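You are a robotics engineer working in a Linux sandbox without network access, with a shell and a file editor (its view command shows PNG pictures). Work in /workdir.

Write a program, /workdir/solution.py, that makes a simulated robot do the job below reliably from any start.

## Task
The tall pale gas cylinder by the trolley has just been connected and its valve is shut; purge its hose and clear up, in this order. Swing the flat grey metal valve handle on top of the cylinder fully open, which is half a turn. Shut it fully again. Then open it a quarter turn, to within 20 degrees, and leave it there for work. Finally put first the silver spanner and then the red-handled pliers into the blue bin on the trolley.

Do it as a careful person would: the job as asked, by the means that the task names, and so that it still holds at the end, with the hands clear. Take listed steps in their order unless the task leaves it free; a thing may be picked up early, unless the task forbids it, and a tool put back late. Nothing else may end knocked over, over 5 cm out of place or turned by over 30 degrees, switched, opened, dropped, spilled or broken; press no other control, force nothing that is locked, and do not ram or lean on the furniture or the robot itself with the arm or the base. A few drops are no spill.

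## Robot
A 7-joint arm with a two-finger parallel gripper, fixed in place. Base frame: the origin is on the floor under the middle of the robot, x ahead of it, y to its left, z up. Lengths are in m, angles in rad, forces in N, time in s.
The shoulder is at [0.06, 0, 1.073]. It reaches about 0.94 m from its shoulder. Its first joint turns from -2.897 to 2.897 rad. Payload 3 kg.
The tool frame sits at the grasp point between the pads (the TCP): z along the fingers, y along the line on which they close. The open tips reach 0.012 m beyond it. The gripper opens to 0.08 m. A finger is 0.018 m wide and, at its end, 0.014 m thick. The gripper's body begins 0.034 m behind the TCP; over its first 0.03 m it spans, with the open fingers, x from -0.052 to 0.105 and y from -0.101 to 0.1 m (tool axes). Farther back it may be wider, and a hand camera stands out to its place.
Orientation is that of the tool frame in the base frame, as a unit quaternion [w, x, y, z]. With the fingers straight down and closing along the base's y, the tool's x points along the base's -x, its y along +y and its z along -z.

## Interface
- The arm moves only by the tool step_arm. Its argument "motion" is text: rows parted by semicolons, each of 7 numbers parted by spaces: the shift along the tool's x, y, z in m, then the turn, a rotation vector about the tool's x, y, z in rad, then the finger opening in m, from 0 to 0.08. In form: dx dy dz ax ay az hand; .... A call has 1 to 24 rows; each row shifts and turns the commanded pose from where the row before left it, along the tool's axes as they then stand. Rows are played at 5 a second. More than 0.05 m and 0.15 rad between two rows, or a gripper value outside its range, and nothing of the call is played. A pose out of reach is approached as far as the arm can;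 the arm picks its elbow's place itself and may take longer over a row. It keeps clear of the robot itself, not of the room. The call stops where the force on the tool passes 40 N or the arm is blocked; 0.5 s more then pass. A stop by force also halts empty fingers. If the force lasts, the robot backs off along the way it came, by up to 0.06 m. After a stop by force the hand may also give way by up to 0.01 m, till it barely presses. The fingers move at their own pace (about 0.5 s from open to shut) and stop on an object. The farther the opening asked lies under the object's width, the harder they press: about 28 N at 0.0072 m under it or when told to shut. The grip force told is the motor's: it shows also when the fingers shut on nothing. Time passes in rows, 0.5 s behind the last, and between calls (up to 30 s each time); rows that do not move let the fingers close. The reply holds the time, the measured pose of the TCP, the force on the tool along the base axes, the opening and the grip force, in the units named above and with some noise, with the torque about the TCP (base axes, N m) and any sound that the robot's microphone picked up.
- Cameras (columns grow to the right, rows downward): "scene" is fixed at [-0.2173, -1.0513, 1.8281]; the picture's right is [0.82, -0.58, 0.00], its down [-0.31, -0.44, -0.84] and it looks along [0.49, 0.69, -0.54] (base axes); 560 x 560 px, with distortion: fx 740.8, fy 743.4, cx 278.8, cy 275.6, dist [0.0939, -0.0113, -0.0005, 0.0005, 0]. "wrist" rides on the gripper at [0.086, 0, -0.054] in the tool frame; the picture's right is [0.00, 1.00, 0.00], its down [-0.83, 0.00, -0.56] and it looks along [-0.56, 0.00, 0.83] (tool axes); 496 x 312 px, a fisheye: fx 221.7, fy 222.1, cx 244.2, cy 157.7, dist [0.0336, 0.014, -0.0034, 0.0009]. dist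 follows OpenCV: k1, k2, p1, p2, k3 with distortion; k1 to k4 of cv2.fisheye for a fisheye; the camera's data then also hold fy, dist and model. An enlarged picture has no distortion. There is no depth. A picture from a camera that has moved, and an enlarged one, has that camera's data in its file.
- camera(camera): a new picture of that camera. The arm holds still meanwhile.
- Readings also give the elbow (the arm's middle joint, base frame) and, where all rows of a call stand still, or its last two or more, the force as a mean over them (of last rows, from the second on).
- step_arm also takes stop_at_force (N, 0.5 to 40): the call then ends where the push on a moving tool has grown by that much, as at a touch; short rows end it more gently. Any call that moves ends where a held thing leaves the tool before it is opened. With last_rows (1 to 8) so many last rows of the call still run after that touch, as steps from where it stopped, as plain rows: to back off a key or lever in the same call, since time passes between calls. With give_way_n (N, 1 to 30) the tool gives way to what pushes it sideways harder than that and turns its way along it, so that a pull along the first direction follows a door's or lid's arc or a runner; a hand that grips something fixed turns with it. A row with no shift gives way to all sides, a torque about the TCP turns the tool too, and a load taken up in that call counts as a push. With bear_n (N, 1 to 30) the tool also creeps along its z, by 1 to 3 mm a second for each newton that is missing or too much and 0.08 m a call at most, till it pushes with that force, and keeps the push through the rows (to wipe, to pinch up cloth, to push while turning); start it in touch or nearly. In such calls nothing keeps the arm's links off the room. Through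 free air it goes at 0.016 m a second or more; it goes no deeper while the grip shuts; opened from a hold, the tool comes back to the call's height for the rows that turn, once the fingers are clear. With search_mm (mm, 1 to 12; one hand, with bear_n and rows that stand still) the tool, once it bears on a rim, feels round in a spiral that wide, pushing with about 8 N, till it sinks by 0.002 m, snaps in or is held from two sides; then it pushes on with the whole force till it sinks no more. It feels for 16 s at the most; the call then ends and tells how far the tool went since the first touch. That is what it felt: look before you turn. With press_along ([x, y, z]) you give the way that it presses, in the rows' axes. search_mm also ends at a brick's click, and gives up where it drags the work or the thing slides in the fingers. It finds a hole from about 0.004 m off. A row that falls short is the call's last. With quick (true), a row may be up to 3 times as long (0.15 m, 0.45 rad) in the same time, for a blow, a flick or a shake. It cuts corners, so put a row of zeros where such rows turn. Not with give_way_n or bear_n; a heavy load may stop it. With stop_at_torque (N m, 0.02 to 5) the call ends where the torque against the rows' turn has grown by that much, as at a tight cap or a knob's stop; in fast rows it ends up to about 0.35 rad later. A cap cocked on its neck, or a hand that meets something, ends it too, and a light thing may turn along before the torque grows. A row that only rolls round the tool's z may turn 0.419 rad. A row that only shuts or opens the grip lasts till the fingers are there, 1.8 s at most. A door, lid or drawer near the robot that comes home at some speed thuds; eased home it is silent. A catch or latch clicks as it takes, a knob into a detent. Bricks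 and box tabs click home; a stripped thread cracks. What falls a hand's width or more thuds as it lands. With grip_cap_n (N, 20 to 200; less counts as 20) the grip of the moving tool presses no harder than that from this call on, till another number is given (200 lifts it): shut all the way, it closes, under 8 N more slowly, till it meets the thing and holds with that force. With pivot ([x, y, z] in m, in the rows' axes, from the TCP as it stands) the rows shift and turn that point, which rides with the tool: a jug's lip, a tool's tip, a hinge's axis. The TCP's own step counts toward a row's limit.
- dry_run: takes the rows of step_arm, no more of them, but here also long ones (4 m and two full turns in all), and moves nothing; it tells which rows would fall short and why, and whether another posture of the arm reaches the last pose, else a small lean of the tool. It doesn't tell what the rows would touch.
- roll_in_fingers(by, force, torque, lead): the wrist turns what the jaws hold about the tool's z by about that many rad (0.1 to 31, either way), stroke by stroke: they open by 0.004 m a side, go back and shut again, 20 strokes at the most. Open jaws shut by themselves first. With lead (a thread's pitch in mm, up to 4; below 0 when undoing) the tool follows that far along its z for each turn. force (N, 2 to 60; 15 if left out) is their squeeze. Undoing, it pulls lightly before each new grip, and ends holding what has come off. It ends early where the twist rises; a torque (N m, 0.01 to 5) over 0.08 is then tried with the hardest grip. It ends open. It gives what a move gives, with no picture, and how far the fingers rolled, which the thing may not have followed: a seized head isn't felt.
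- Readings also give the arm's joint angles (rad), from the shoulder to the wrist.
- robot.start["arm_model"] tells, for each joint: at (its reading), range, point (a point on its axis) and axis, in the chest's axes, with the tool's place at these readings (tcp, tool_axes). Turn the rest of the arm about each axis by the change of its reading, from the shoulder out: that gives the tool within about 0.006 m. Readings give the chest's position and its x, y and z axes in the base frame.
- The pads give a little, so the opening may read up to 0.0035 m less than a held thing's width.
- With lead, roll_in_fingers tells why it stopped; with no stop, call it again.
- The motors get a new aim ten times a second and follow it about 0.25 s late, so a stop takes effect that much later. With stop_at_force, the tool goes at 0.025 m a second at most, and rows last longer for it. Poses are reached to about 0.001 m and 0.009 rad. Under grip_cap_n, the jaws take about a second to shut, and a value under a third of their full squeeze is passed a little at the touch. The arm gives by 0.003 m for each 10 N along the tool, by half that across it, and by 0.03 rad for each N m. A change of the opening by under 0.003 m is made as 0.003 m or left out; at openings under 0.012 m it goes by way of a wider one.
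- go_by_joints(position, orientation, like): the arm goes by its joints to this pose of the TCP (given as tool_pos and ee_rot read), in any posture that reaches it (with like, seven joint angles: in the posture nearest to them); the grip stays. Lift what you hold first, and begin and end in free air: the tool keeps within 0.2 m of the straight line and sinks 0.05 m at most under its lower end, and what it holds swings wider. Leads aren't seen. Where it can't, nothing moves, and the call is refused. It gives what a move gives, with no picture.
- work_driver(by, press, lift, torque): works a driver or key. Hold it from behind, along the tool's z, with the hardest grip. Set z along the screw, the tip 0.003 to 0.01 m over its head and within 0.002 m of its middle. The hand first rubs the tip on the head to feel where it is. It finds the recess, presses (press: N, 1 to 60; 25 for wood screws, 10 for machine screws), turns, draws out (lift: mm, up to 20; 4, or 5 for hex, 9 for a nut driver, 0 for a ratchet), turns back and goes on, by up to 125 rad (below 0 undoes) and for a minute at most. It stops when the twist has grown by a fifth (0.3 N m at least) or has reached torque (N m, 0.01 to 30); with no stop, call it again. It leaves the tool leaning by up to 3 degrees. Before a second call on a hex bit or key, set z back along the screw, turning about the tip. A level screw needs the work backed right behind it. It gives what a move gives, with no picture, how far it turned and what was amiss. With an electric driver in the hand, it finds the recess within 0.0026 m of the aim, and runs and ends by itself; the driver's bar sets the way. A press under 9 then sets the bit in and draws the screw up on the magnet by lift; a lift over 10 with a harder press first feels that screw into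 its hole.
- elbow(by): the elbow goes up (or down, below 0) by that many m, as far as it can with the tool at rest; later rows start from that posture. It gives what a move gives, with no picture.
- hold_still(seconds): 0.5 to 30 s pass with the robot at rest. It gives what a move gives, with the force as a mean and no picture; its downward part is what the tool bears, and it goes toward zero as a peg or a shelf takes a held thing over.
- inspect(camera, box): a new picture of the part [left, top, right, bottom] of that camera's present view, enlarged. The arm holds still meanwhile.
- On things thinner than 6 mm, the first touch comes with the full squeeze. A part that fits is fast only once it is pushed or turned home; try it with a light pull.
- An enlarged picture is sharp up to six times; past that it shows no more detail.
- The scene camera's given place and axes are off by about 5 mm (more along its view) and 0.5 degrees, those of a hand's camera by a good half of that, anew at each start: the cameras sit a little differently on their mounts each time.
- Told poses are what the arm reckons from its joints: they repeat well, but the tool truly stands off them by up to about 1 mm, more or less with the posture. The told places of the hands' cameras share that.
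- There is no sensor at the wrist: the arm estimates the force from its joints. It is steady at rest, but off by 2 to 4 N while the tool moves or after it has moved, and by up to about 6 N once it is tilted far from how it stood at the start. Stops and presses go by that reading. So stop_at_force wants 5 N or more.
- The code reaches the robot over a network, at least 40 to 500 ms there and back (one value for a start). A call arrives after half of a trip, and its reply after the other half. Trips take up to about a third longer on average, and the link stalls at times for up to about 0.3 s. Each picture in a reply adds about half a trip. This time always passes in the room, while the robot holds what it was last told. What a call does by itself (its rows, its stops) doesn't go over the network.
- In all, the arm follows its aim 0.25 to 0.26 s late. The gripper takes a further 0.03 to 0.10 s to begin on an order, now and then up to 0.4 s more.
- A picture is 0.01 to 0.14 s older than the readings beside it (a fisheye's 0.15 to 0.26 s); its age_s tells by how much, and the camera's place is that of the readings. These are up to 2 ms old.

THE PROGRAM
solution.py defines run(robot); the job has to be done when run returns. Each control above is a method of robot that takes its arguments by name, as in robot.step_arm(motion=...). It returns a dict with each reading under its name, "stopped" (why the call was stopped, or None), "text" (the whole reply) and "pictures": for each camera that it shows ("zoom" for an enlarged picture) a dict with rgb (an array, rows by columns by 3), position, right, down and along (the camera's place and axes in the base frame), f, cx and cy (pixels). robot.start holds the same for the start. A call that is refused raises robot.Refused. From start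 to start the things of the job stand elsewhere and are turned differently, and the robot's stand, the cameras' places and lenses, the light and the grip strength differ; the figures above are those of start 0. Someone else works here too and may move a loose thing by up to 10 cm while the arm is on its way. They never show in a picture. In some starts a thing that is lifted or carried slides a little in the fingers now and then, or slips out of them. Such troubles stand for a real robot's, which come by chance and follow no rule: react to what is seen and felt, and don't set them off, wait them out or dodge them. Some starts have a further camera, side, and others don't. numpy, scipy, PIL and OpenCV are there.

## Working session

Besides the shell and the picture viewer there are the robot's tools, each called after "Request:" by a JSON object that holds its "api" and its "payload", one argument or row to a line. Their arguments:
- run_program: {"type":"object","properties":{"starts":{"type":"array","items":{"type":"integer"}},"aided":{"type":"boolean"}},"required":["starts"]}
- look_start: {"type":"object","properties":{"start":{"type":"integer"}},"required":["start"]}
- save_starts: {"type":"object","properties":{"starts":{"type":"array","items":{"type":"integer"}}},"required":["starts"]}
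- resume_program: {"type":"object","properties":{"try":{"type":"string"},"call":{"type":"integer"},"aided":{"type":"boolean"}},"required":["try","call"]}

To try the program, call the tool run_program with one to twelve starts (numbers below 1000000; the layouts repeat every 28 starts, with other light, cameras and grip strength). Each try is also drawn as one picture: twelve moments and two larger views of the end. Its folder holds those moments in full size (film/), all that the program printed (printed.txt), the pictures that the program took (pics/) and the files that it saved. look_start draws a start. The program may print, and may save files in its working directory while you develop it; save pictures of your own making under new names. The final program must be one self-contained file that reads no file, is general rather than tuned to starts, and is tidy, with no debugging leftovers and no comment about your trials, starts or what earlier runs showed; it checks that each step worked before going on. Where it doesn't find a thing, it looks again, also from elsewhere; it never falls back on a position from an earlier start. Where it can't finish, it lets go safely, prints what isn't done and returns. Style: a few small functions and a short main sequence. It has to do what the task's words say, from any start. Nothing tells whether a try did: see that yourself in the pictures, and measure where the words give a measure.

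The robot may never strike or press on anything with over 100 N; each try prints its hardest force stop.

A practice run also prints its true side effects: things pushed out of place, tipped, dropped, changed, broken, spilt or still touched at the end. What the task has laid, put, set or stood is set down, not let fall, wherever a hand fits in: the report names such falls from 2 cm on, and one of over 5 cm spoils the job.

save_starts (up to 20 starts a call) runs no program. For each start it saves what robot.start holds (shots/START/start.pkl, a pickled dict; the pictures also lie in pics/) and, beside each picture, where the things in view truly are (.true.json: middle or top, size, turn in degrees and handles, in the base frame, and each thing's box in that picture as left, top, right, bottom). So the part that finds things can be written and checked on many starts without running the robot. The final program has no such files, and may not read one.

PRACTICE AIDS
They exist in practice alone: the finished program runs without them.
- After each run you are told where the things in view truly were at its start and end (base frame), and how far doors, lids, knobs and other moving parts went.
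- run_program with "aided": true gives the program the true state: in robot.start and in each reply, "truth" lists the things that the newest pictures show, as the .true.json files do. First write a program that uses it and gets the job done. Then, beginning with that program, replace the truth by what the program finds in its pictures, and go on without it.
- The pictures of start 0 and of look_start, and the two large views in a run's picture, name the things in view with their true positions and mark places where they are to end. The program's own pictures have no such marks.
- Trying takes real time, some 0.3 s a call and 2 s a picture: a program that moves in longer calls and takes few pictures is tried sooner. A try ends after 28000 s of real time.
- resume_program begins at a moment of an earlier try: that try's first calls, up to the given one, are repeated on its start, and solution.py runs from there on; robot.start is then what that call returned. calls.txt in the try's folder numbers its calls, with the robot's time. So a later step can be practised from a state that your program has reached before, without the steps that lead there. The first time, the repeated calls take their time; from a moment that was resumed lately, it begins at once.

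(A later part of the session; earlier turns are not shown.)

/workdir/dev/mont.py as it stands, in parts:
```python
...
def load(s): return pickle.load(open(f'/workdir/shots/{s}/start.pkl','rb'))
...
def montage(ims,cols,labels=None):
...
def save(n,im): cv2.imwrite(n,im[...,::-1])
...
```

View /workdir/dev/scene0.png

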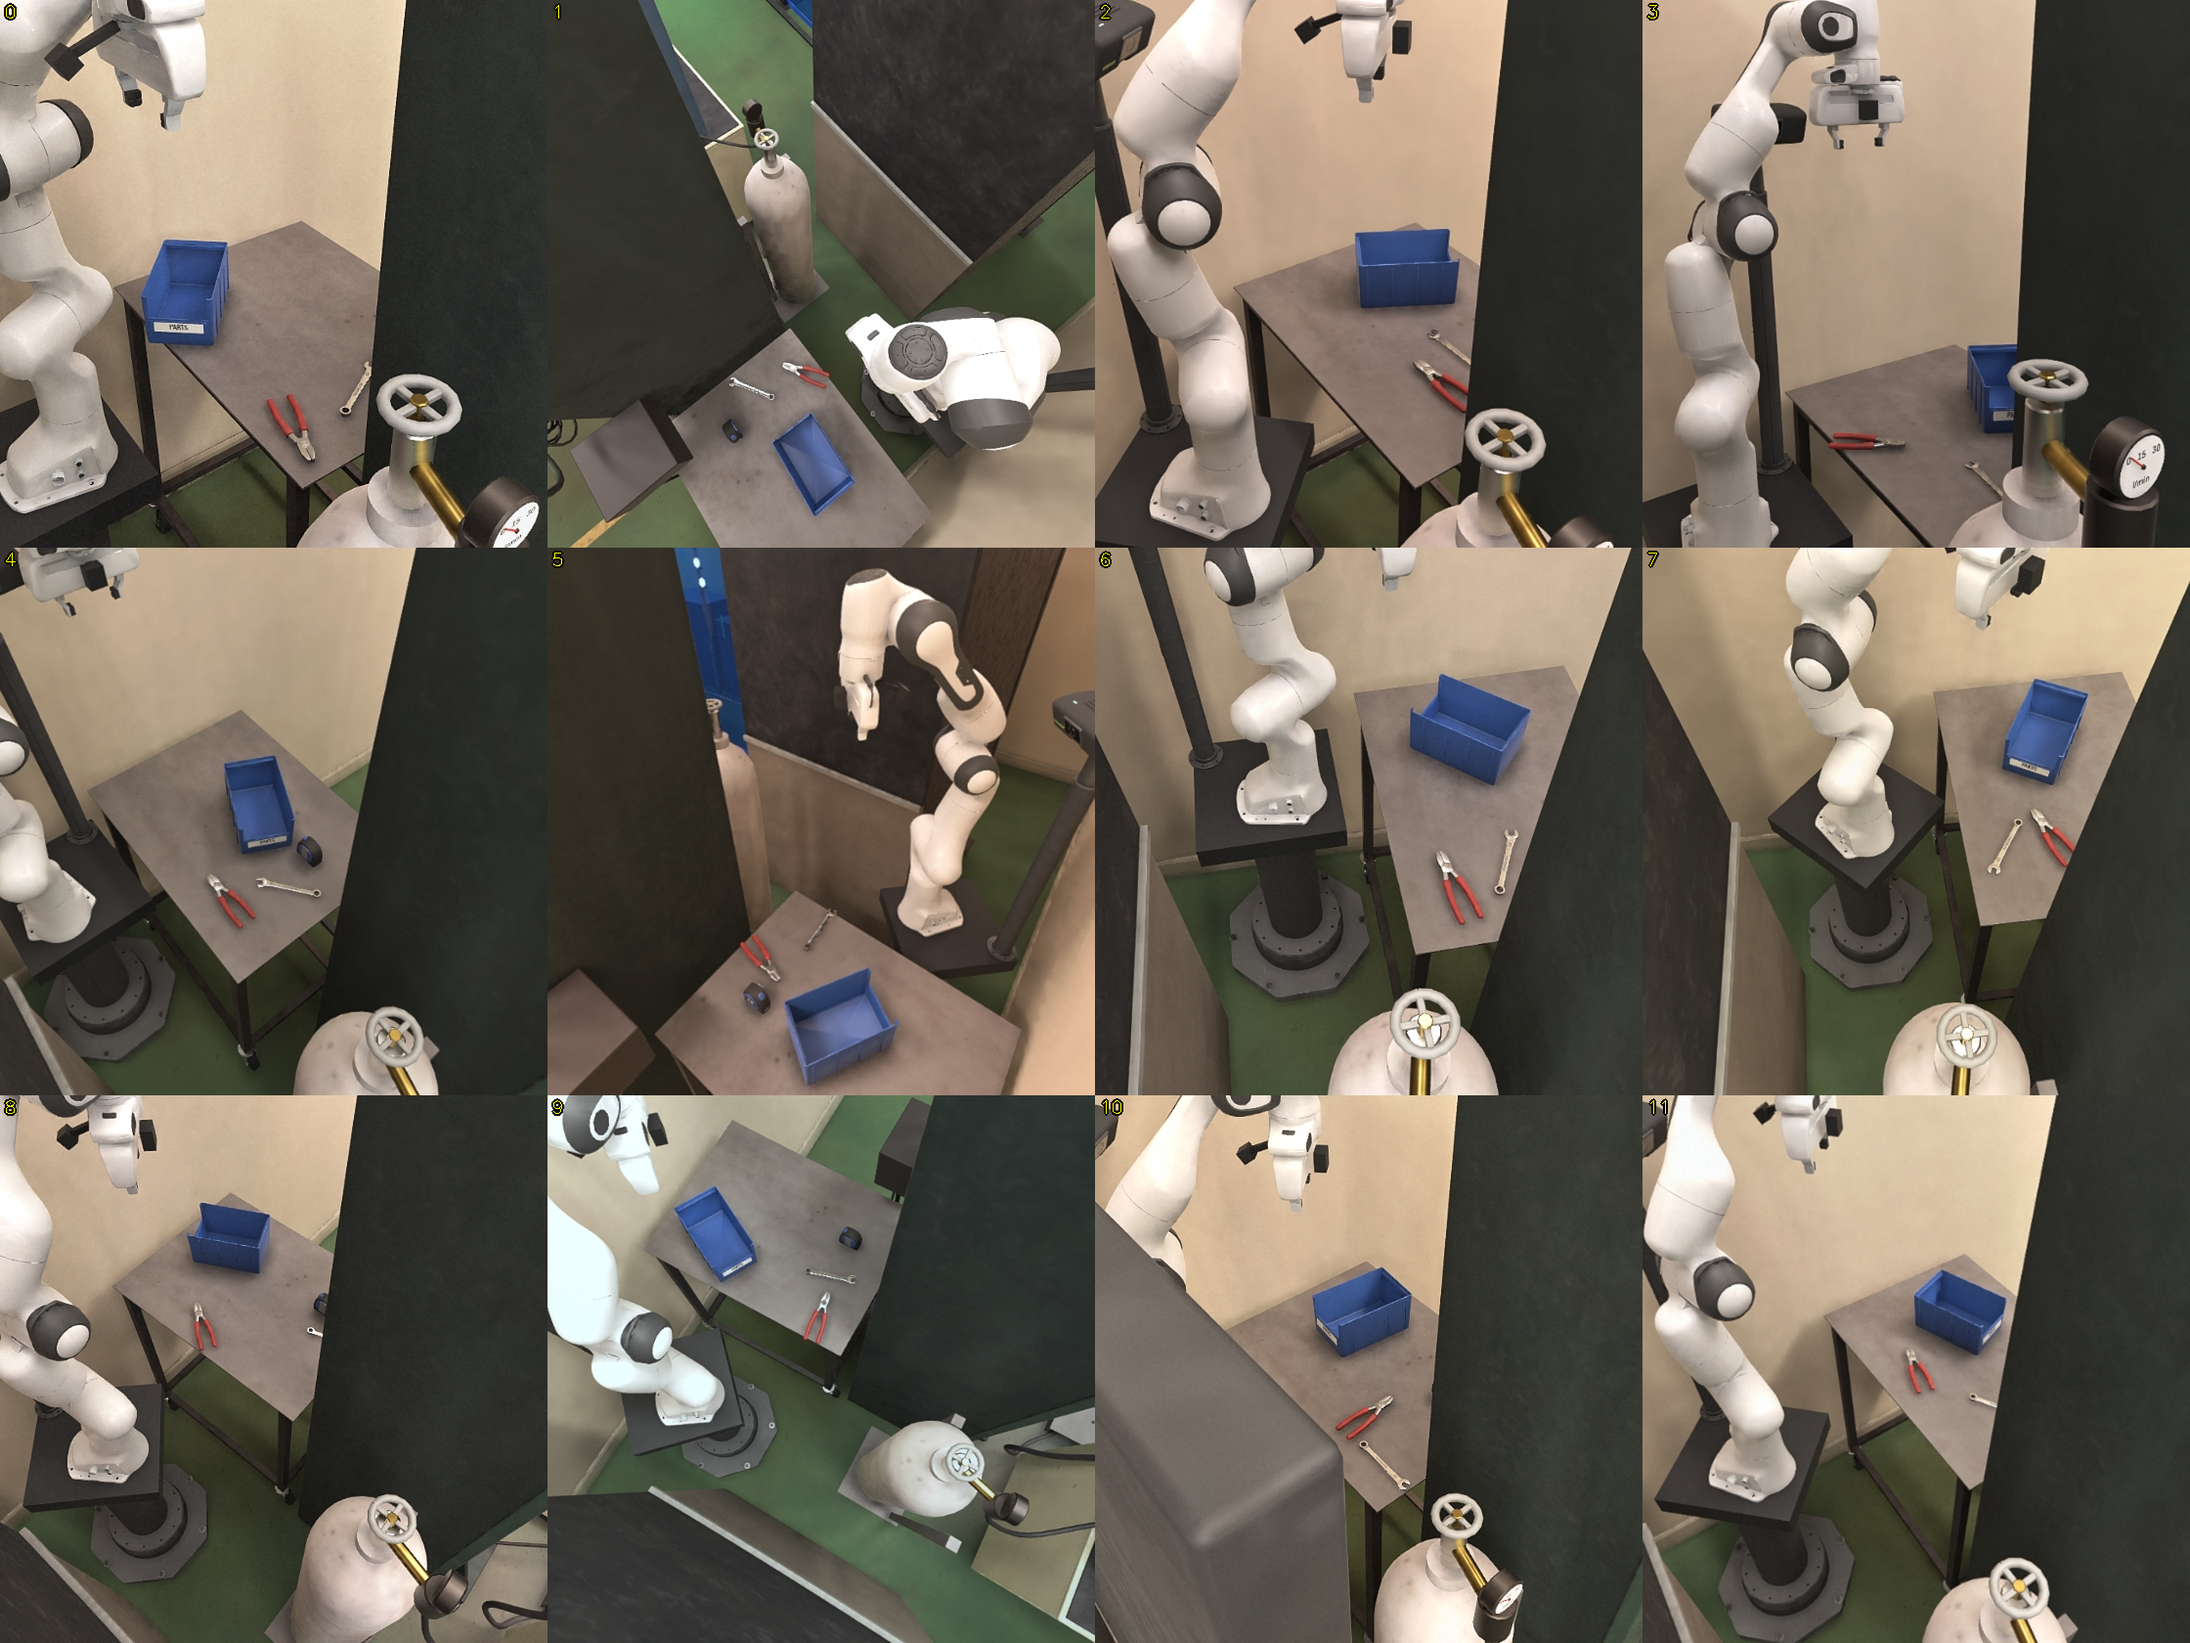

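View /workdir/dev/scene12.png

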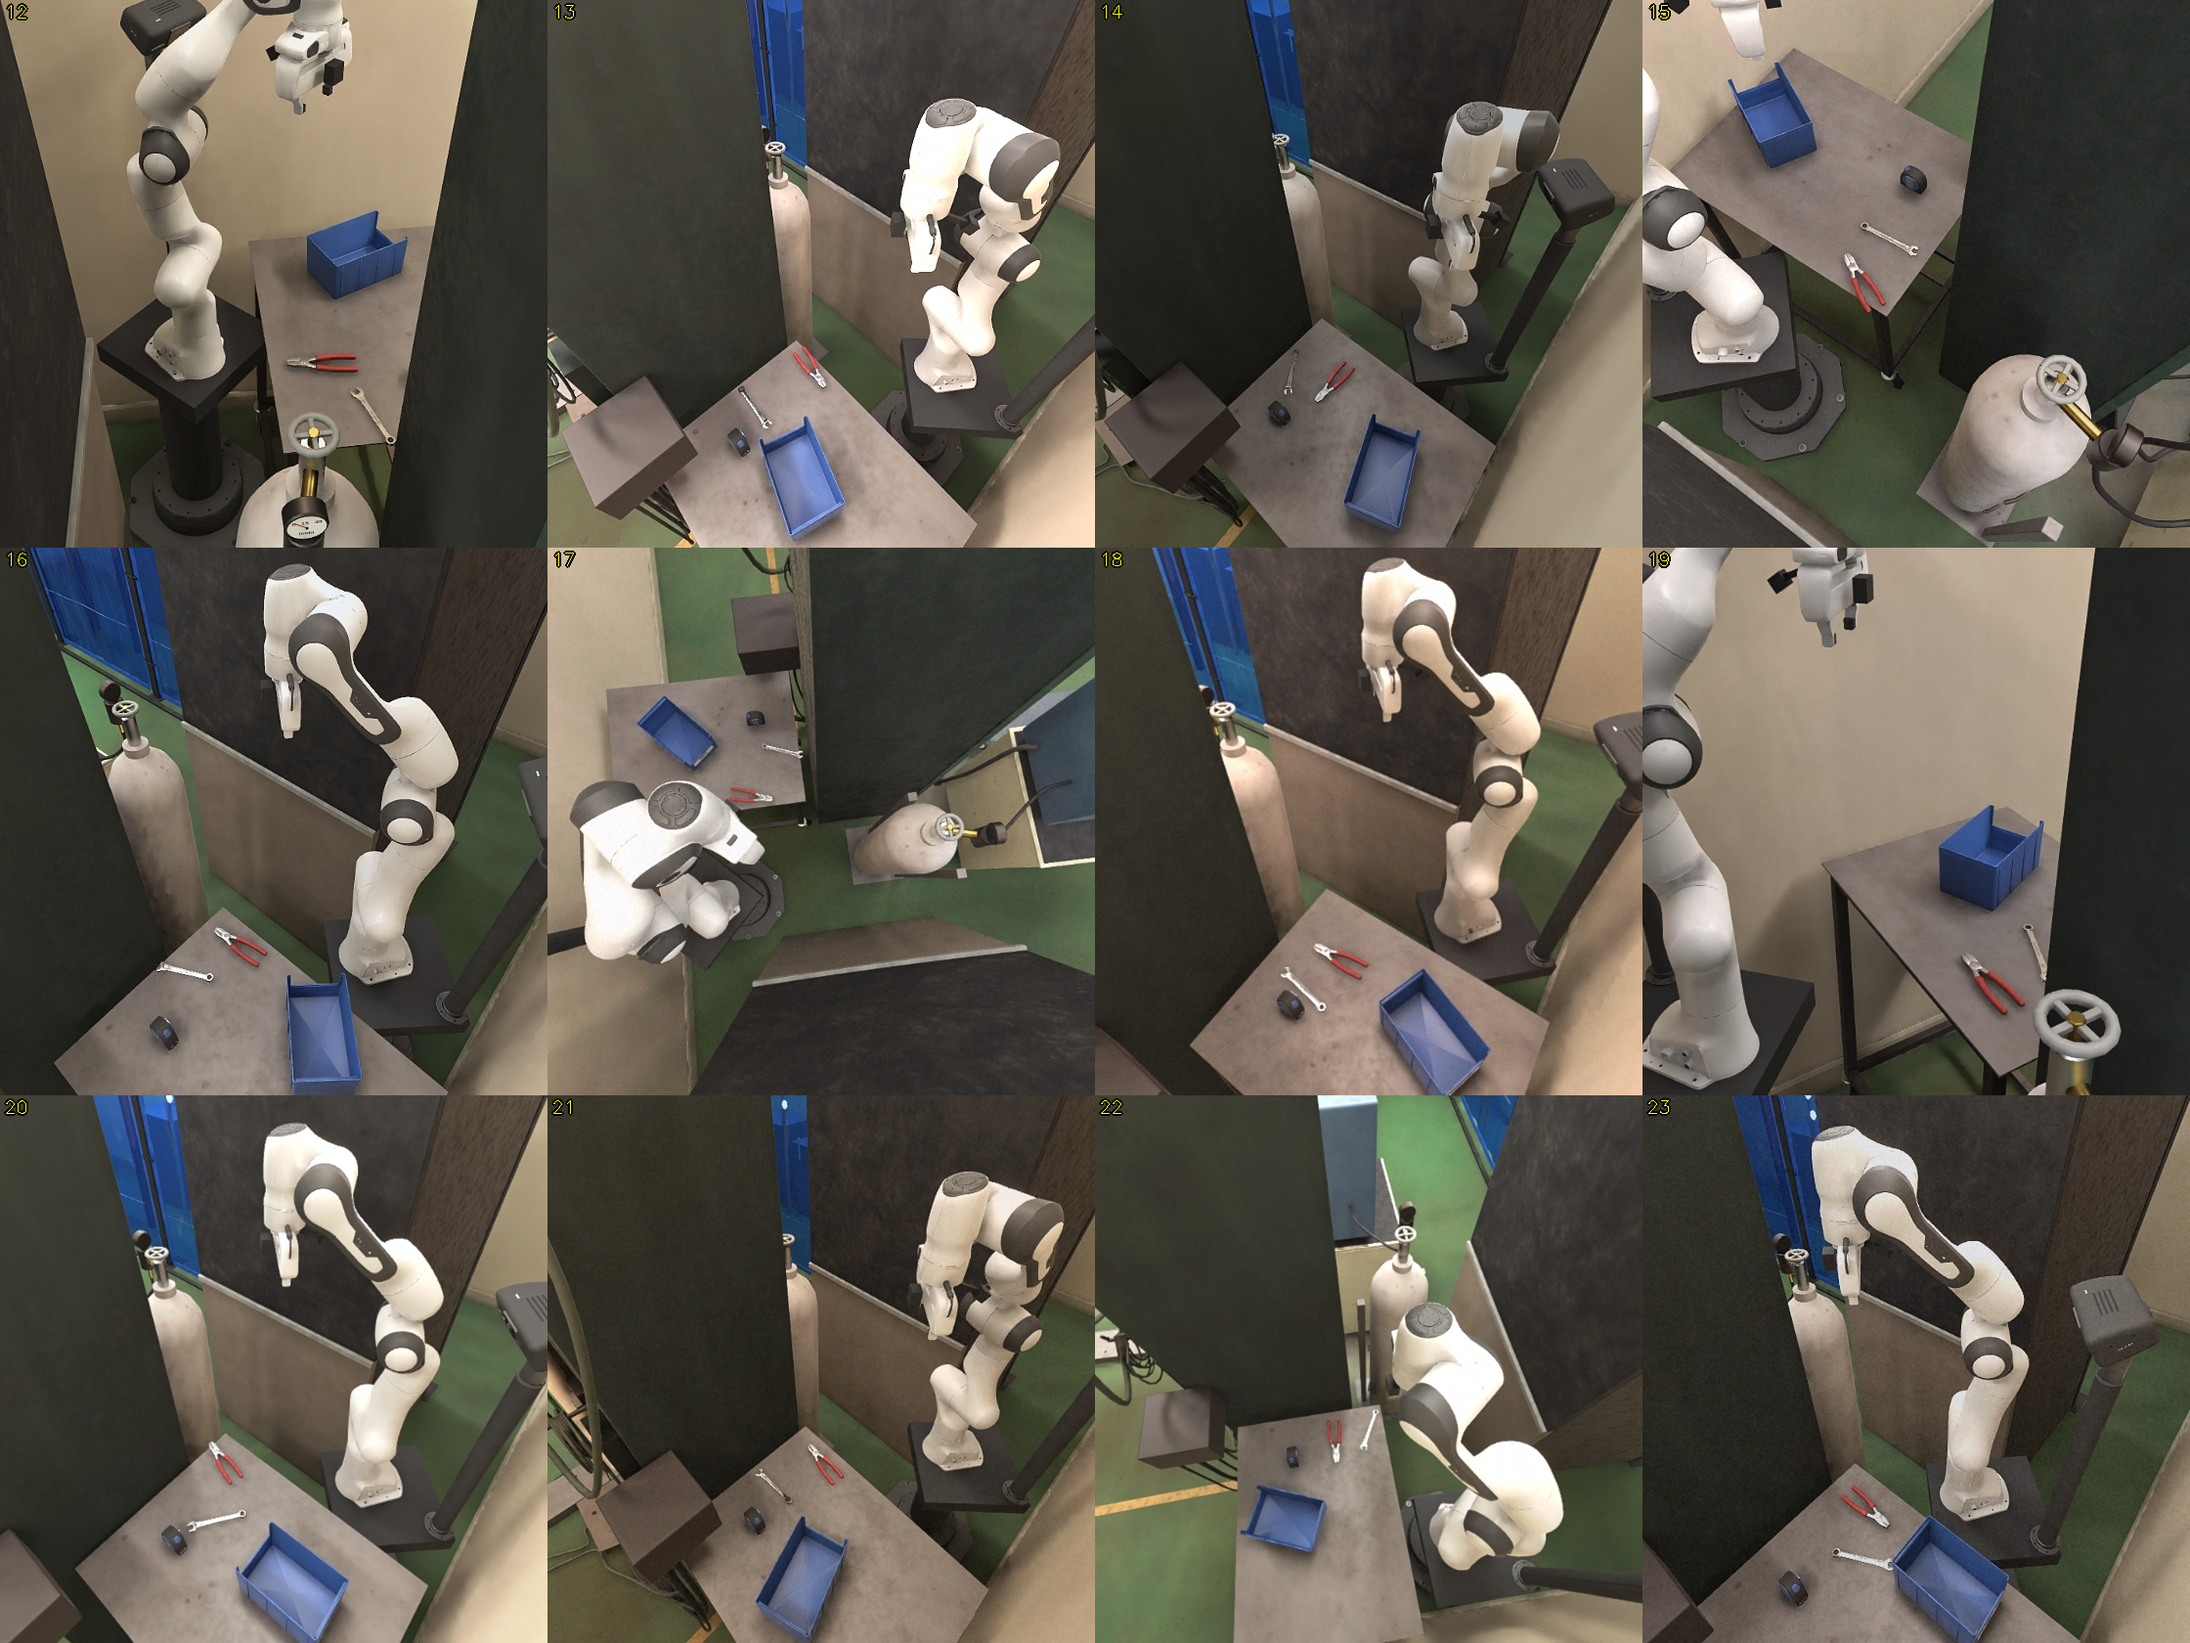

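View /workdir/dev/scene24.png

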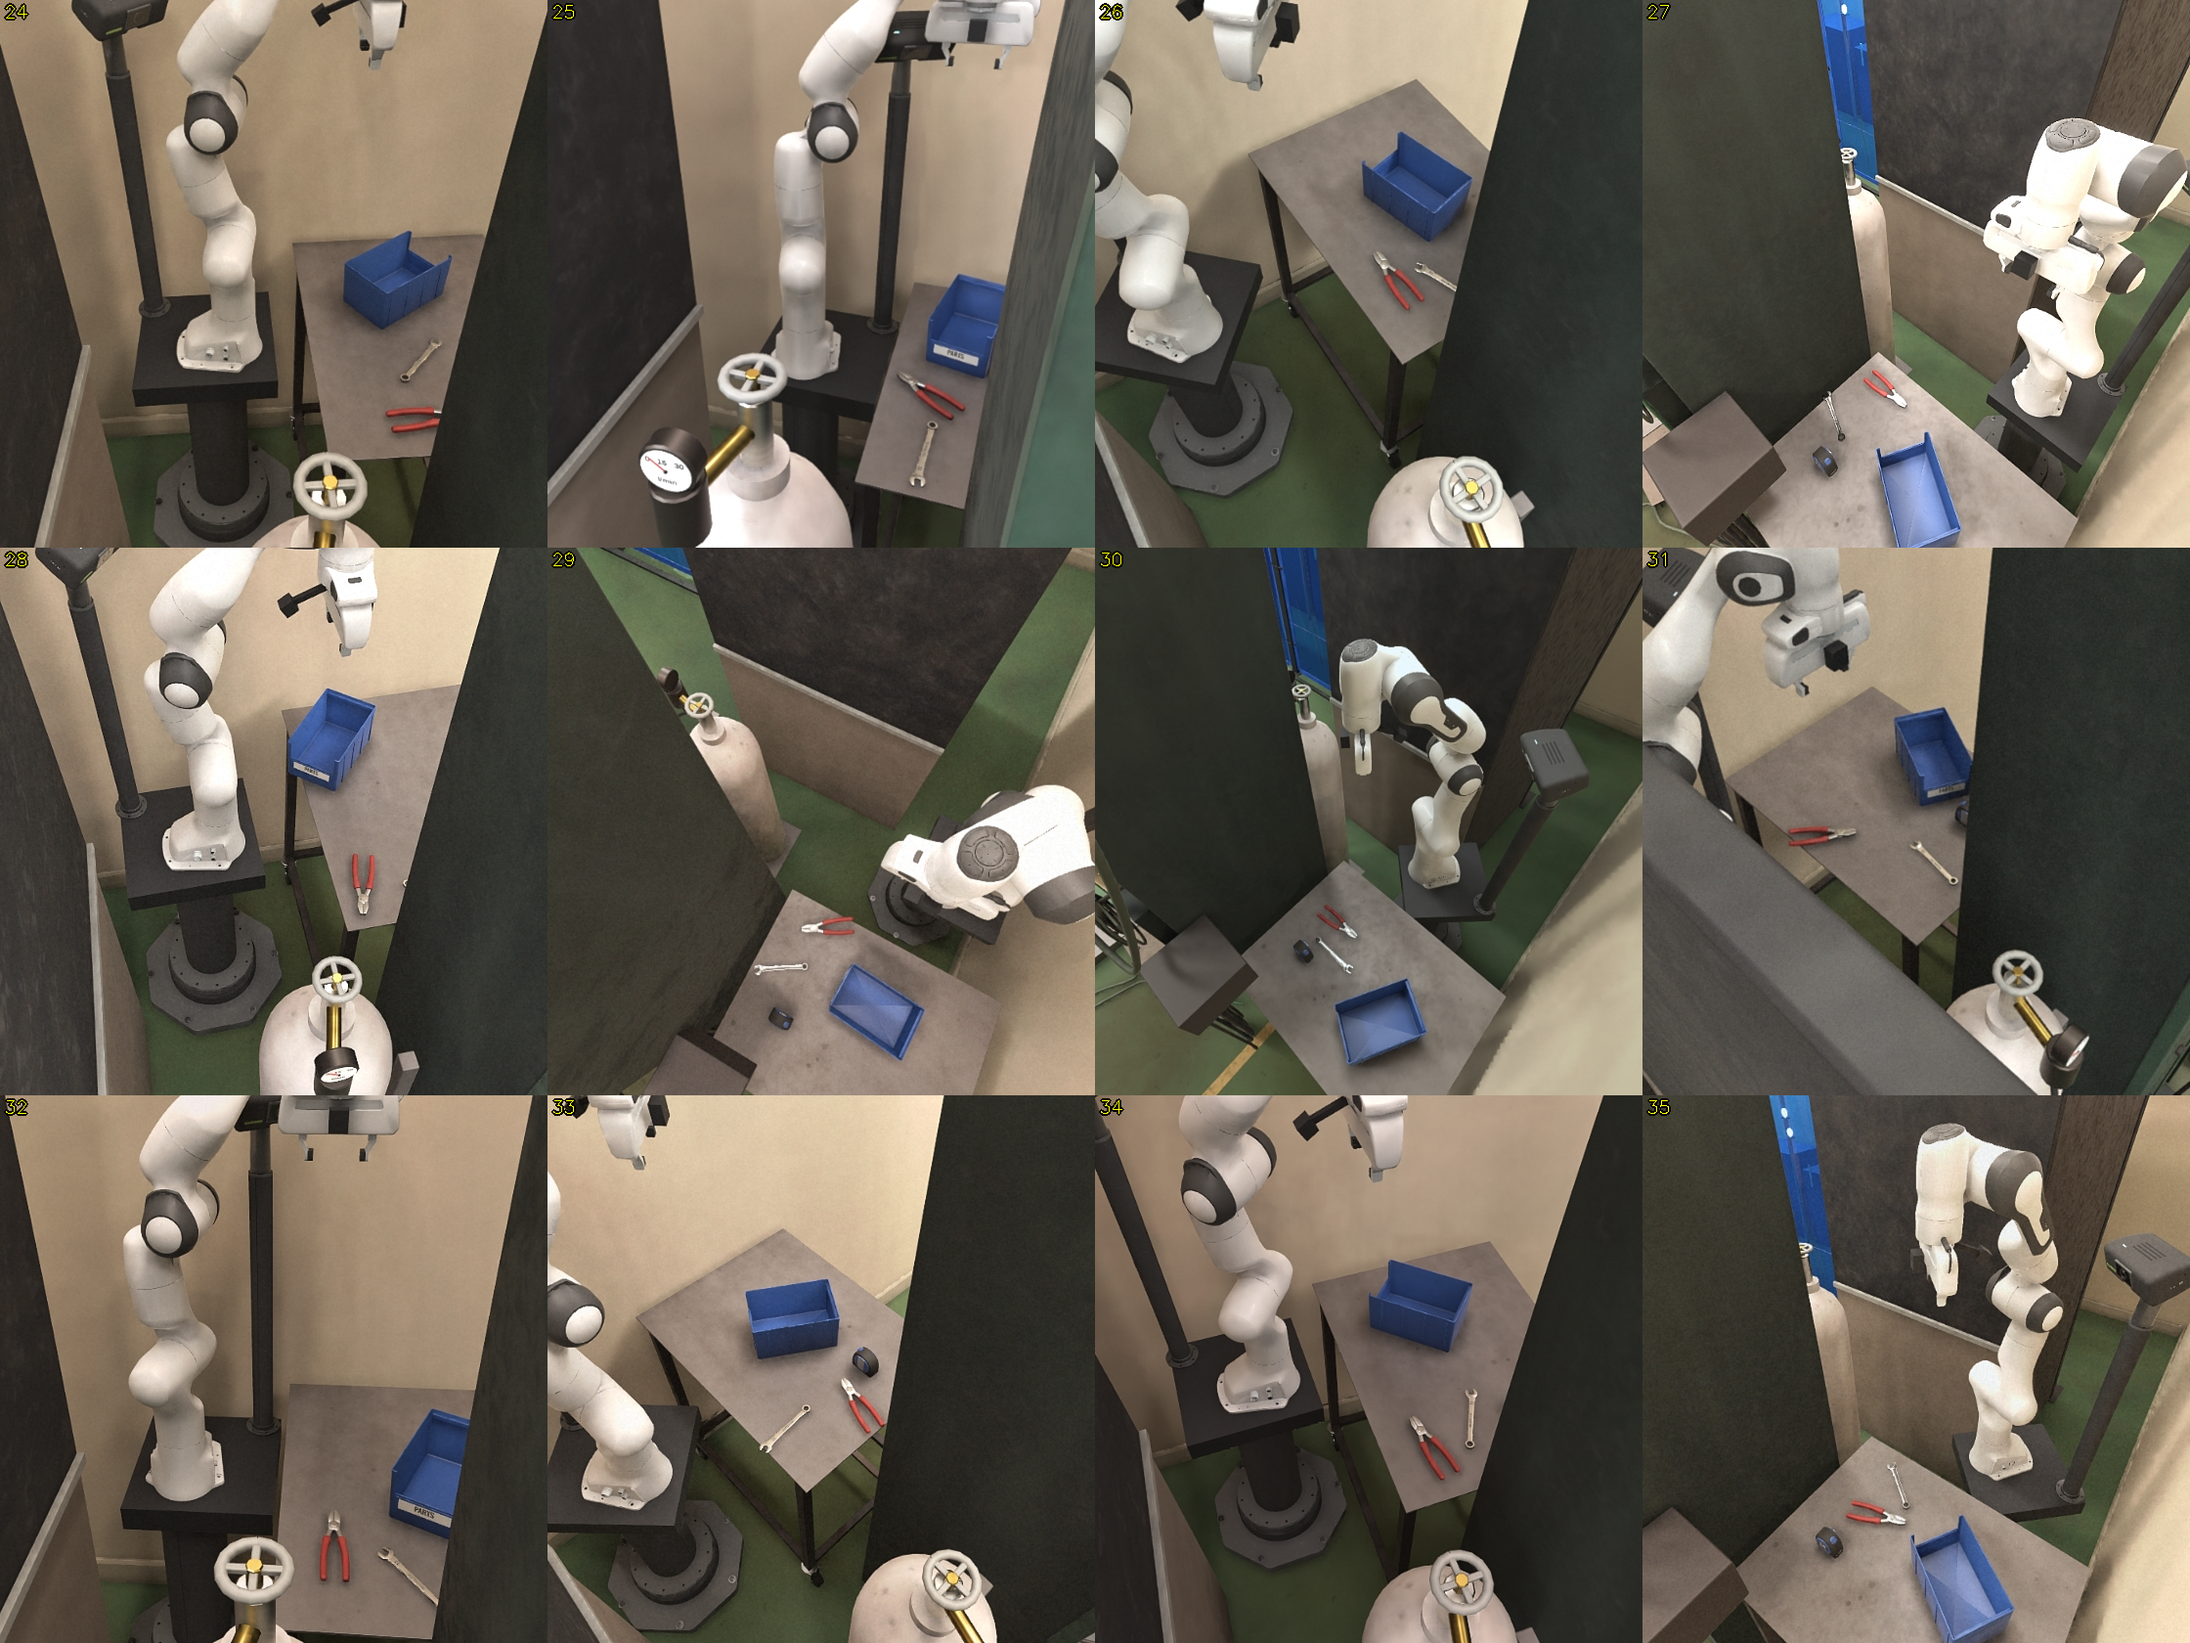

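```bash
cd /workdir; cat > /tmp/a.py <<'E'
import sys; sys.path.insert(0,'dev')
from mont import *
ss=[0,1,2,3,4,5,8,13,16,22,25,30]
save('dev/wrist.png',montage([load(s)['pictures']['wrist']['rgb'] for s in ss],3,ss))
ss=[1,2,6,9,10,12,14,16,24]
save('dev/side.png',montage([load(s)['pictures']['side']['rgb'] for s in ss],3,ss))
for s in range(0,40):
    d=load(s)
    print(s,d['joint angles'],d['ee_rot'],[(k,v['rgb'].shape[:2],v['f'],v.get('model')) for k,v in d['pictures'].items()])
E
python3 /tmp/a.py
```

```text
0 [-1.033, -0.173, -0.213, 0.909, -0.056, 2.398, -1.286] [-0.001, -0.001, 1.0, -0.001] [('scene', (560, 560), 740.8, 'radial'), ('wrist', (312, 496), 221.7, 'fisheye')]
1 [-0.077, -0.291, -0.326, 1.011, -0.136, 2.402, -0.492] [0.0, 0.0, 1.0, 0.0] [('scene', (560, 560), 398.0, 'radial'), ('wrist', (312, 496), 221.7, 'fisheye'), ('side', (456, 576), 562.1, 'radial')]
2 [0.398, -0.278, 0.066, 1.026, 0.028, 2.391, 0.482] [0.0, -0.001, 1.0, 0.001] [('scene', (560, 560), 740.8, 'radial'), ('wrist', (312, 496), 221.7, 'fisheye'), ('side', (456, 576), 607.2, 'radial')]
3 [0.99, -0.094, 0.609, 0.798, 0.082, 2.423, 1.651] [0.0, -0.003, 1.0, -0.002] [('scene', (560, 560), 645.9, 'radial'), ('wrist', (312, 496), 221.7, 'fisheye')]
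4 [1.257, -0.087, 0.367, 0.806, 0.049, 2.417, 1.656] [0.0, -0.001, 1.0, 0.0] [('scene', (560, 560), 561.7, 'radial'), ('wrist', (312, 496), 221.7, 'fisheye'), ('side', (456, 576), 350.9, 'radial')]
5 [-0.072, -0.295, 0.082, 1.044, 0.038, 2.395, 0.035] [-0.001, 0.0, 1.0, 0.002] [('scene', (560, 560), 415.8, 'radial'), ('wrist', (312, 496), 221.7, 'fisheye'), ('side', (456, 576), 575.0, 'radial')]
6 [-0.923, -0.222, -0.063, 0.97, -0.021, 2.391, -1.0] [0.0, 0.0, 1.0, 0.0] [('scene', (560, 560), 684.4, 'radial'), ('wrist', (312, 496), 221.7, 'fisheye'), ('side', (456, 576), 357.3, 'radial')]
7 [0.302, -0.284, 0.04, 1.033, 0.017, 2.393, 0.354] [0.0, 0.0, 1.0, 0.0] [('scene', (560, 560), 604.8, 'radial'), ('wrist', (312, 496), 221.7, 'fisheye'), ('side', (456, 576), 329.7, 'radial')]
8 [0.822, -0.248, 0.003, 0.998, 0.0, 2.391, 0.827] [0.0, 0.0, 1.0, 0.0] [('scene', (560, 560), 535.8, 'radial'), ('wrist', (312, 496), 221.7, 'fisheye')]
9 [0.738, -0.225, 0.195, 0.967, 0.063, 2.393, 0.977] [0.0, 0.0, 1.0, 0.0] [('scene', (560, 560), 484.4, 'radial'), ('wrist', (312, 496), 221.7, 'fisheye'), ('side', (456, 576), 501.1, 'radial')]
10 [0.332, -0.286, 0.005, 1.035, 0.002, 2.393, 0.337] [0.0, 0.0, 1.0, 0.0] [('scene', (560, 560), 740.8, 'radial'), ('wrist', (312, 496), 221.7, 'fisheye'), ('side', (456, 576), 457.0, 'radial')]
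11 [0.841, -0.223, 0.113, 0.972, 0.038, 2.393, 0.979] [-0.001, 0.0, 1.0, 0.0] [('scene', (560, 560), 577.0, 'radial'), ('wrist', (312, 496), 221.7, 'fisheye'), ('side', (456, 576), 425.9, 'radial')]
12 [0.393, -0.279, 0.063, 1.03, 0.024, 2.393, 0.469] [-0.001, -0.002, 1.0, -0.001] [('scene', (560, 560), 740.8, 'radial'), ('wrist', (312, 496), 221.7, 'fisheye'), ('side', (456, 576), 361.2, 'radial')]
13 [0.557, -0.274, 0.0, 1.025, 0.0, 2.393, 0.557] [-0.001, 0.0, 1.0, -0.001] [('scene', (560, 560), 380.5, 'radial'), ('wrist', (312, 496), 221.7, 'fisheye'), ('side', (456, 576), 607.2, 'radial')]
14 [0.838, -0.206, 0.216, 0.946, 0.065, 2.395, 1.096] [0.0, 0.0, 1.0, 0.001] [('scene', (560, 560), 374.1, 'radial'), ('wrist', (312, 496), 221.7, 'fisheye'), ('side', (456, 576), 407.3, 'radial')]
15 [0.654, -0.262, 0.024, 1.012, 0.009, 2.391, 0.684] [0.0, 0.0, 1.0, 0.0] [('scene', (560, 560), 584.9, 'radial'), ('wrist', (312, 496), 221.7, 'fisheye'), ('side', (456, 576), 607.2, 'radial')]
16 [-0.099, -0.291, -0.272, 1.019, -0.115, 2.398, -0.447] [0.001, 0.0, 1.0, -0.001] [('scene', (560, 560), 472.9, 'radial'), ('wrist', (312, 496), 221.7, 'fisheye'), ('side', (456, 576), 559.2, 'radial')]
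17 [-0.101, -0.293, -0.054, 1.04, -0.023, 2.395, -0.169] [0.0, 0.0, 1.0, 0.0] [('scene', (560, 560), 377.7, 'radial'), ('wrist', (312, 496), 221.7, 'fisheye'), ('side', (456, 576), 607.2, 'radial')]
18 [-0.087, -0.291, -0.267, 1.021, -0.113, 2.398, -0.429] [0.001, -0.001, 1.0, -0.001] [('scene', (560, 560), 440.9, 'radial'), ('wrist', (312, 496), 221.7, 'fisheye'), ('side', (456, 576), 607.2, 'radial')]
19 [0.569, -0.264, 0.065, 1.012, 0.024, 2.393, 0.649] [0.0, 0.0, 1.0, 0.0] [('scene', (560, 560), 740.8, 'radial'), ('wrist', (312, 496), 221.7, 'fisheye'), ('side', (456, 576), 607.2, 'radial')]
20 [-0.098, -0.293, -0.183, 1.033, -0.08, 2.395, -0.333] [0.0, 0.001, 1.0, -0.001] [('scene', (560, 560), 421.3, 'radial'), ('wrist', (312, 496), 221.7, 'fisheye'), ('side', (456, 576), 594.0, 'radial')]
21 [0.494, -0.271, 0.072, 1.018, 0.028, 2.393, 0.583] [0.0, 0.0, 1.0, 0.0] [('scene', (560, 560), 384.1, 'radial'), ('wrist', (312, 496), 221.7, 'fisheye'), ('side', (456, 576), 539.1, 'radial')]
22 [-0.784, -0.232, -0.112, 0.979, -0.037, 2.393, -0.92] [0.0, 0.0, 1.0, 0.0] [('scene', (560, 560), 375.3, 'radial'), ('wrist', (312, 496), 221.7, 'fisheye'), ('side', (456, 576), 430.6, 'radial')]
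23 [-0.138, -0.295, 0.005, 1.045, 0.0, 2.393, -0.136] [-0.001, -0.001, 1.0, -0.001] [('scene', (560, 560), 429.1, 'radial'), ('wrist', (312, 496), 221.7, 'fisheye'), ('side', (456, 576), 607.2, 'radial')]
24 [-0.155, -0.291, -0.04, 1.04, -0.016, 2.393, -0.204] [0.0, 0.0, 1.0, 0.001] [('scene', (560, 560), 641.2, 'radial'), ('wrist', (312, 496), 221.7, 'fisheye'), ('side', (456, 576), 341.6, 'radial')]
25 [1.838, -0.049, -0.024, 0.763, -0.002, 2.428, 1.813] [0.0, 0.001, 1.0, 0.0] [('scene', (560, 560), 623.5, 'radial'), ('wrist', (312, 496), 221.7, 'fisheye'), ('side', (456, 576), 397.1, 'radial')]
26 [0.213, -0.29, 0.028, 1.038, 0.014, 2.391, 0.246] [0.001, -0.001, 1.0, 0.001] [('scene', (560, 560), 634.5, 'radial'), ('wrist', (312, 496), 221.7, 'fisheye'), ('side', (456, 576), 314.0, 'radial')]
27 [-0.073, -0.295, -0.024, 1.045, -0.01, 2.393, -0.103] [-0.001, 0.001, 1.0, 0.0] [('scene', (560, 560), 407.4, 'radial'), ('wrist', (312, 496), 221.7, 'fisheye'), ('side', (456, 576), 377.1, 'radial')]
28 [-0.059, -0.291, -0.321, 1.014, -0.136, 2.403, -0.469] [-0.002, -0.001, 1.0, 0.001] [('scene', (560, 560), 740.8, 'radial'), ('wrist', (312, 496), 221.7, 'fisheye'), ('side', (456, 576), 607.2, 'radial')]
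29 [-0.115, -0.286, -0.339, 1.004, -0.138, 2.403, -0.548] [0.0, -0.002, 1.0, 0.0] [('scene', (560, 560), 435.6, 'radial'), ('wrist', (312, 496), 221.7, 'fisheye'), ('side', (456, 576), 586.6, 'radial')]
30 [0.288, -0.288, 0.024, 1.037, 0.01, 2.393, 0.319] [0.0, 0.001, 1.0, 0.0] [('scene', (560, 560), 382.1, 'radial'), ('wrist', (312, 496), 221.7, 'fisheye')]
31 [0.813, -0.234, 0.077, 0.983, 0.028, 2.393, 0.908] [-0.001, 0.0, 1.0, 0.0] [('scene', (560, 560), 740.8, 'radial'), ('wrist', (312, 496), 221.7, 'fisheye'), ('side', (456, 576), 308.8, 'radial')]
32 [1.239, -0.14, 0.178, 0.874, 0.038, 2.402, 1.443] [0.0, 0.0, 1.0, 0.001] [('scene', (560, 560), 721.2, 'radial'), ('wrist', (312, 496), 221.7, 'fisheye'), ('side', (456, 576), 369.2, 'radial')]
33 [0.852, -0.218, 0.131, 0.965, 0.044, 2.393, 1.011] [-0.001, 0.0, 1.0, 0.0] [('scene', (560, 560), 579.9, 'radial'), ('wrist', (312, 496), 221.7, 'fisheye'), ('side', (456, 576), 335.0, 'radial')]
34 [-0.632, -0.246, -0.143, 0.991, -0.052, 2.393, -0.812] [-0.001, 0.0, 1.0, 0.0] [('scene', (560, 560), 617.3, 'radial'), ('wrist', (312, 496), 221.7, 'fisheye'), ('side', (456, 576), 359.2, 'radial')]
35 [0.367, -0.281, 0.059, 1.03, 0.024, 2.393, 0.44] [0.0, 0.0, 1.0, 0.0] [('scene', (560, 560), 419.3, 'radial'), ('wrist', (312, 496), 221.7, 'fisheye'), ('side', (456, 576), 509.4, 'radial')]
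36 [1.126, -0.154, 0.211, 0.89, 0.049, 2.402, 1.37] [-0.001, 0.0, 1.0, 0.0] [('scene', (560, 560), 166.8, 'radial'), ('wrist', (312, 496), 221.7, 'fisheye')]
37 [-0.01, -0.293, -0.037, 1.044, -0.016, 2.395, -0.059] [-0.001, -0.001, 1.0, 0.0] [('scene', (560, 560), 421.9, 'radial'), ('wrist', (312, 496), 221.7, 'fisheye'), ('side', (456, 576), 607.2, 'radial')]
38 [-0.061, -0.293, -0.241, 1.026, -0.105, 2.396, -0.367] [0.001, 0.002, 1.0, -0.001] [('scene', (560, 560), 740.8, 'radial'), ('wrist', (312, 496), 221.7, 'fisheye'), ('side', (456, 576), 607.2, 'radial')]
39 [0.644, -0.255, 0.07, 1.004, 0.026, 2.393, 0.733] [0.0, 0.0, 1.0, 0.0] [('scene', (560, 560), 384.2, 'radial'), ('wrist', (312, 496), 221.7, 'fisheye'), ('side', (456, 576), 445.8, 'radial')]
```

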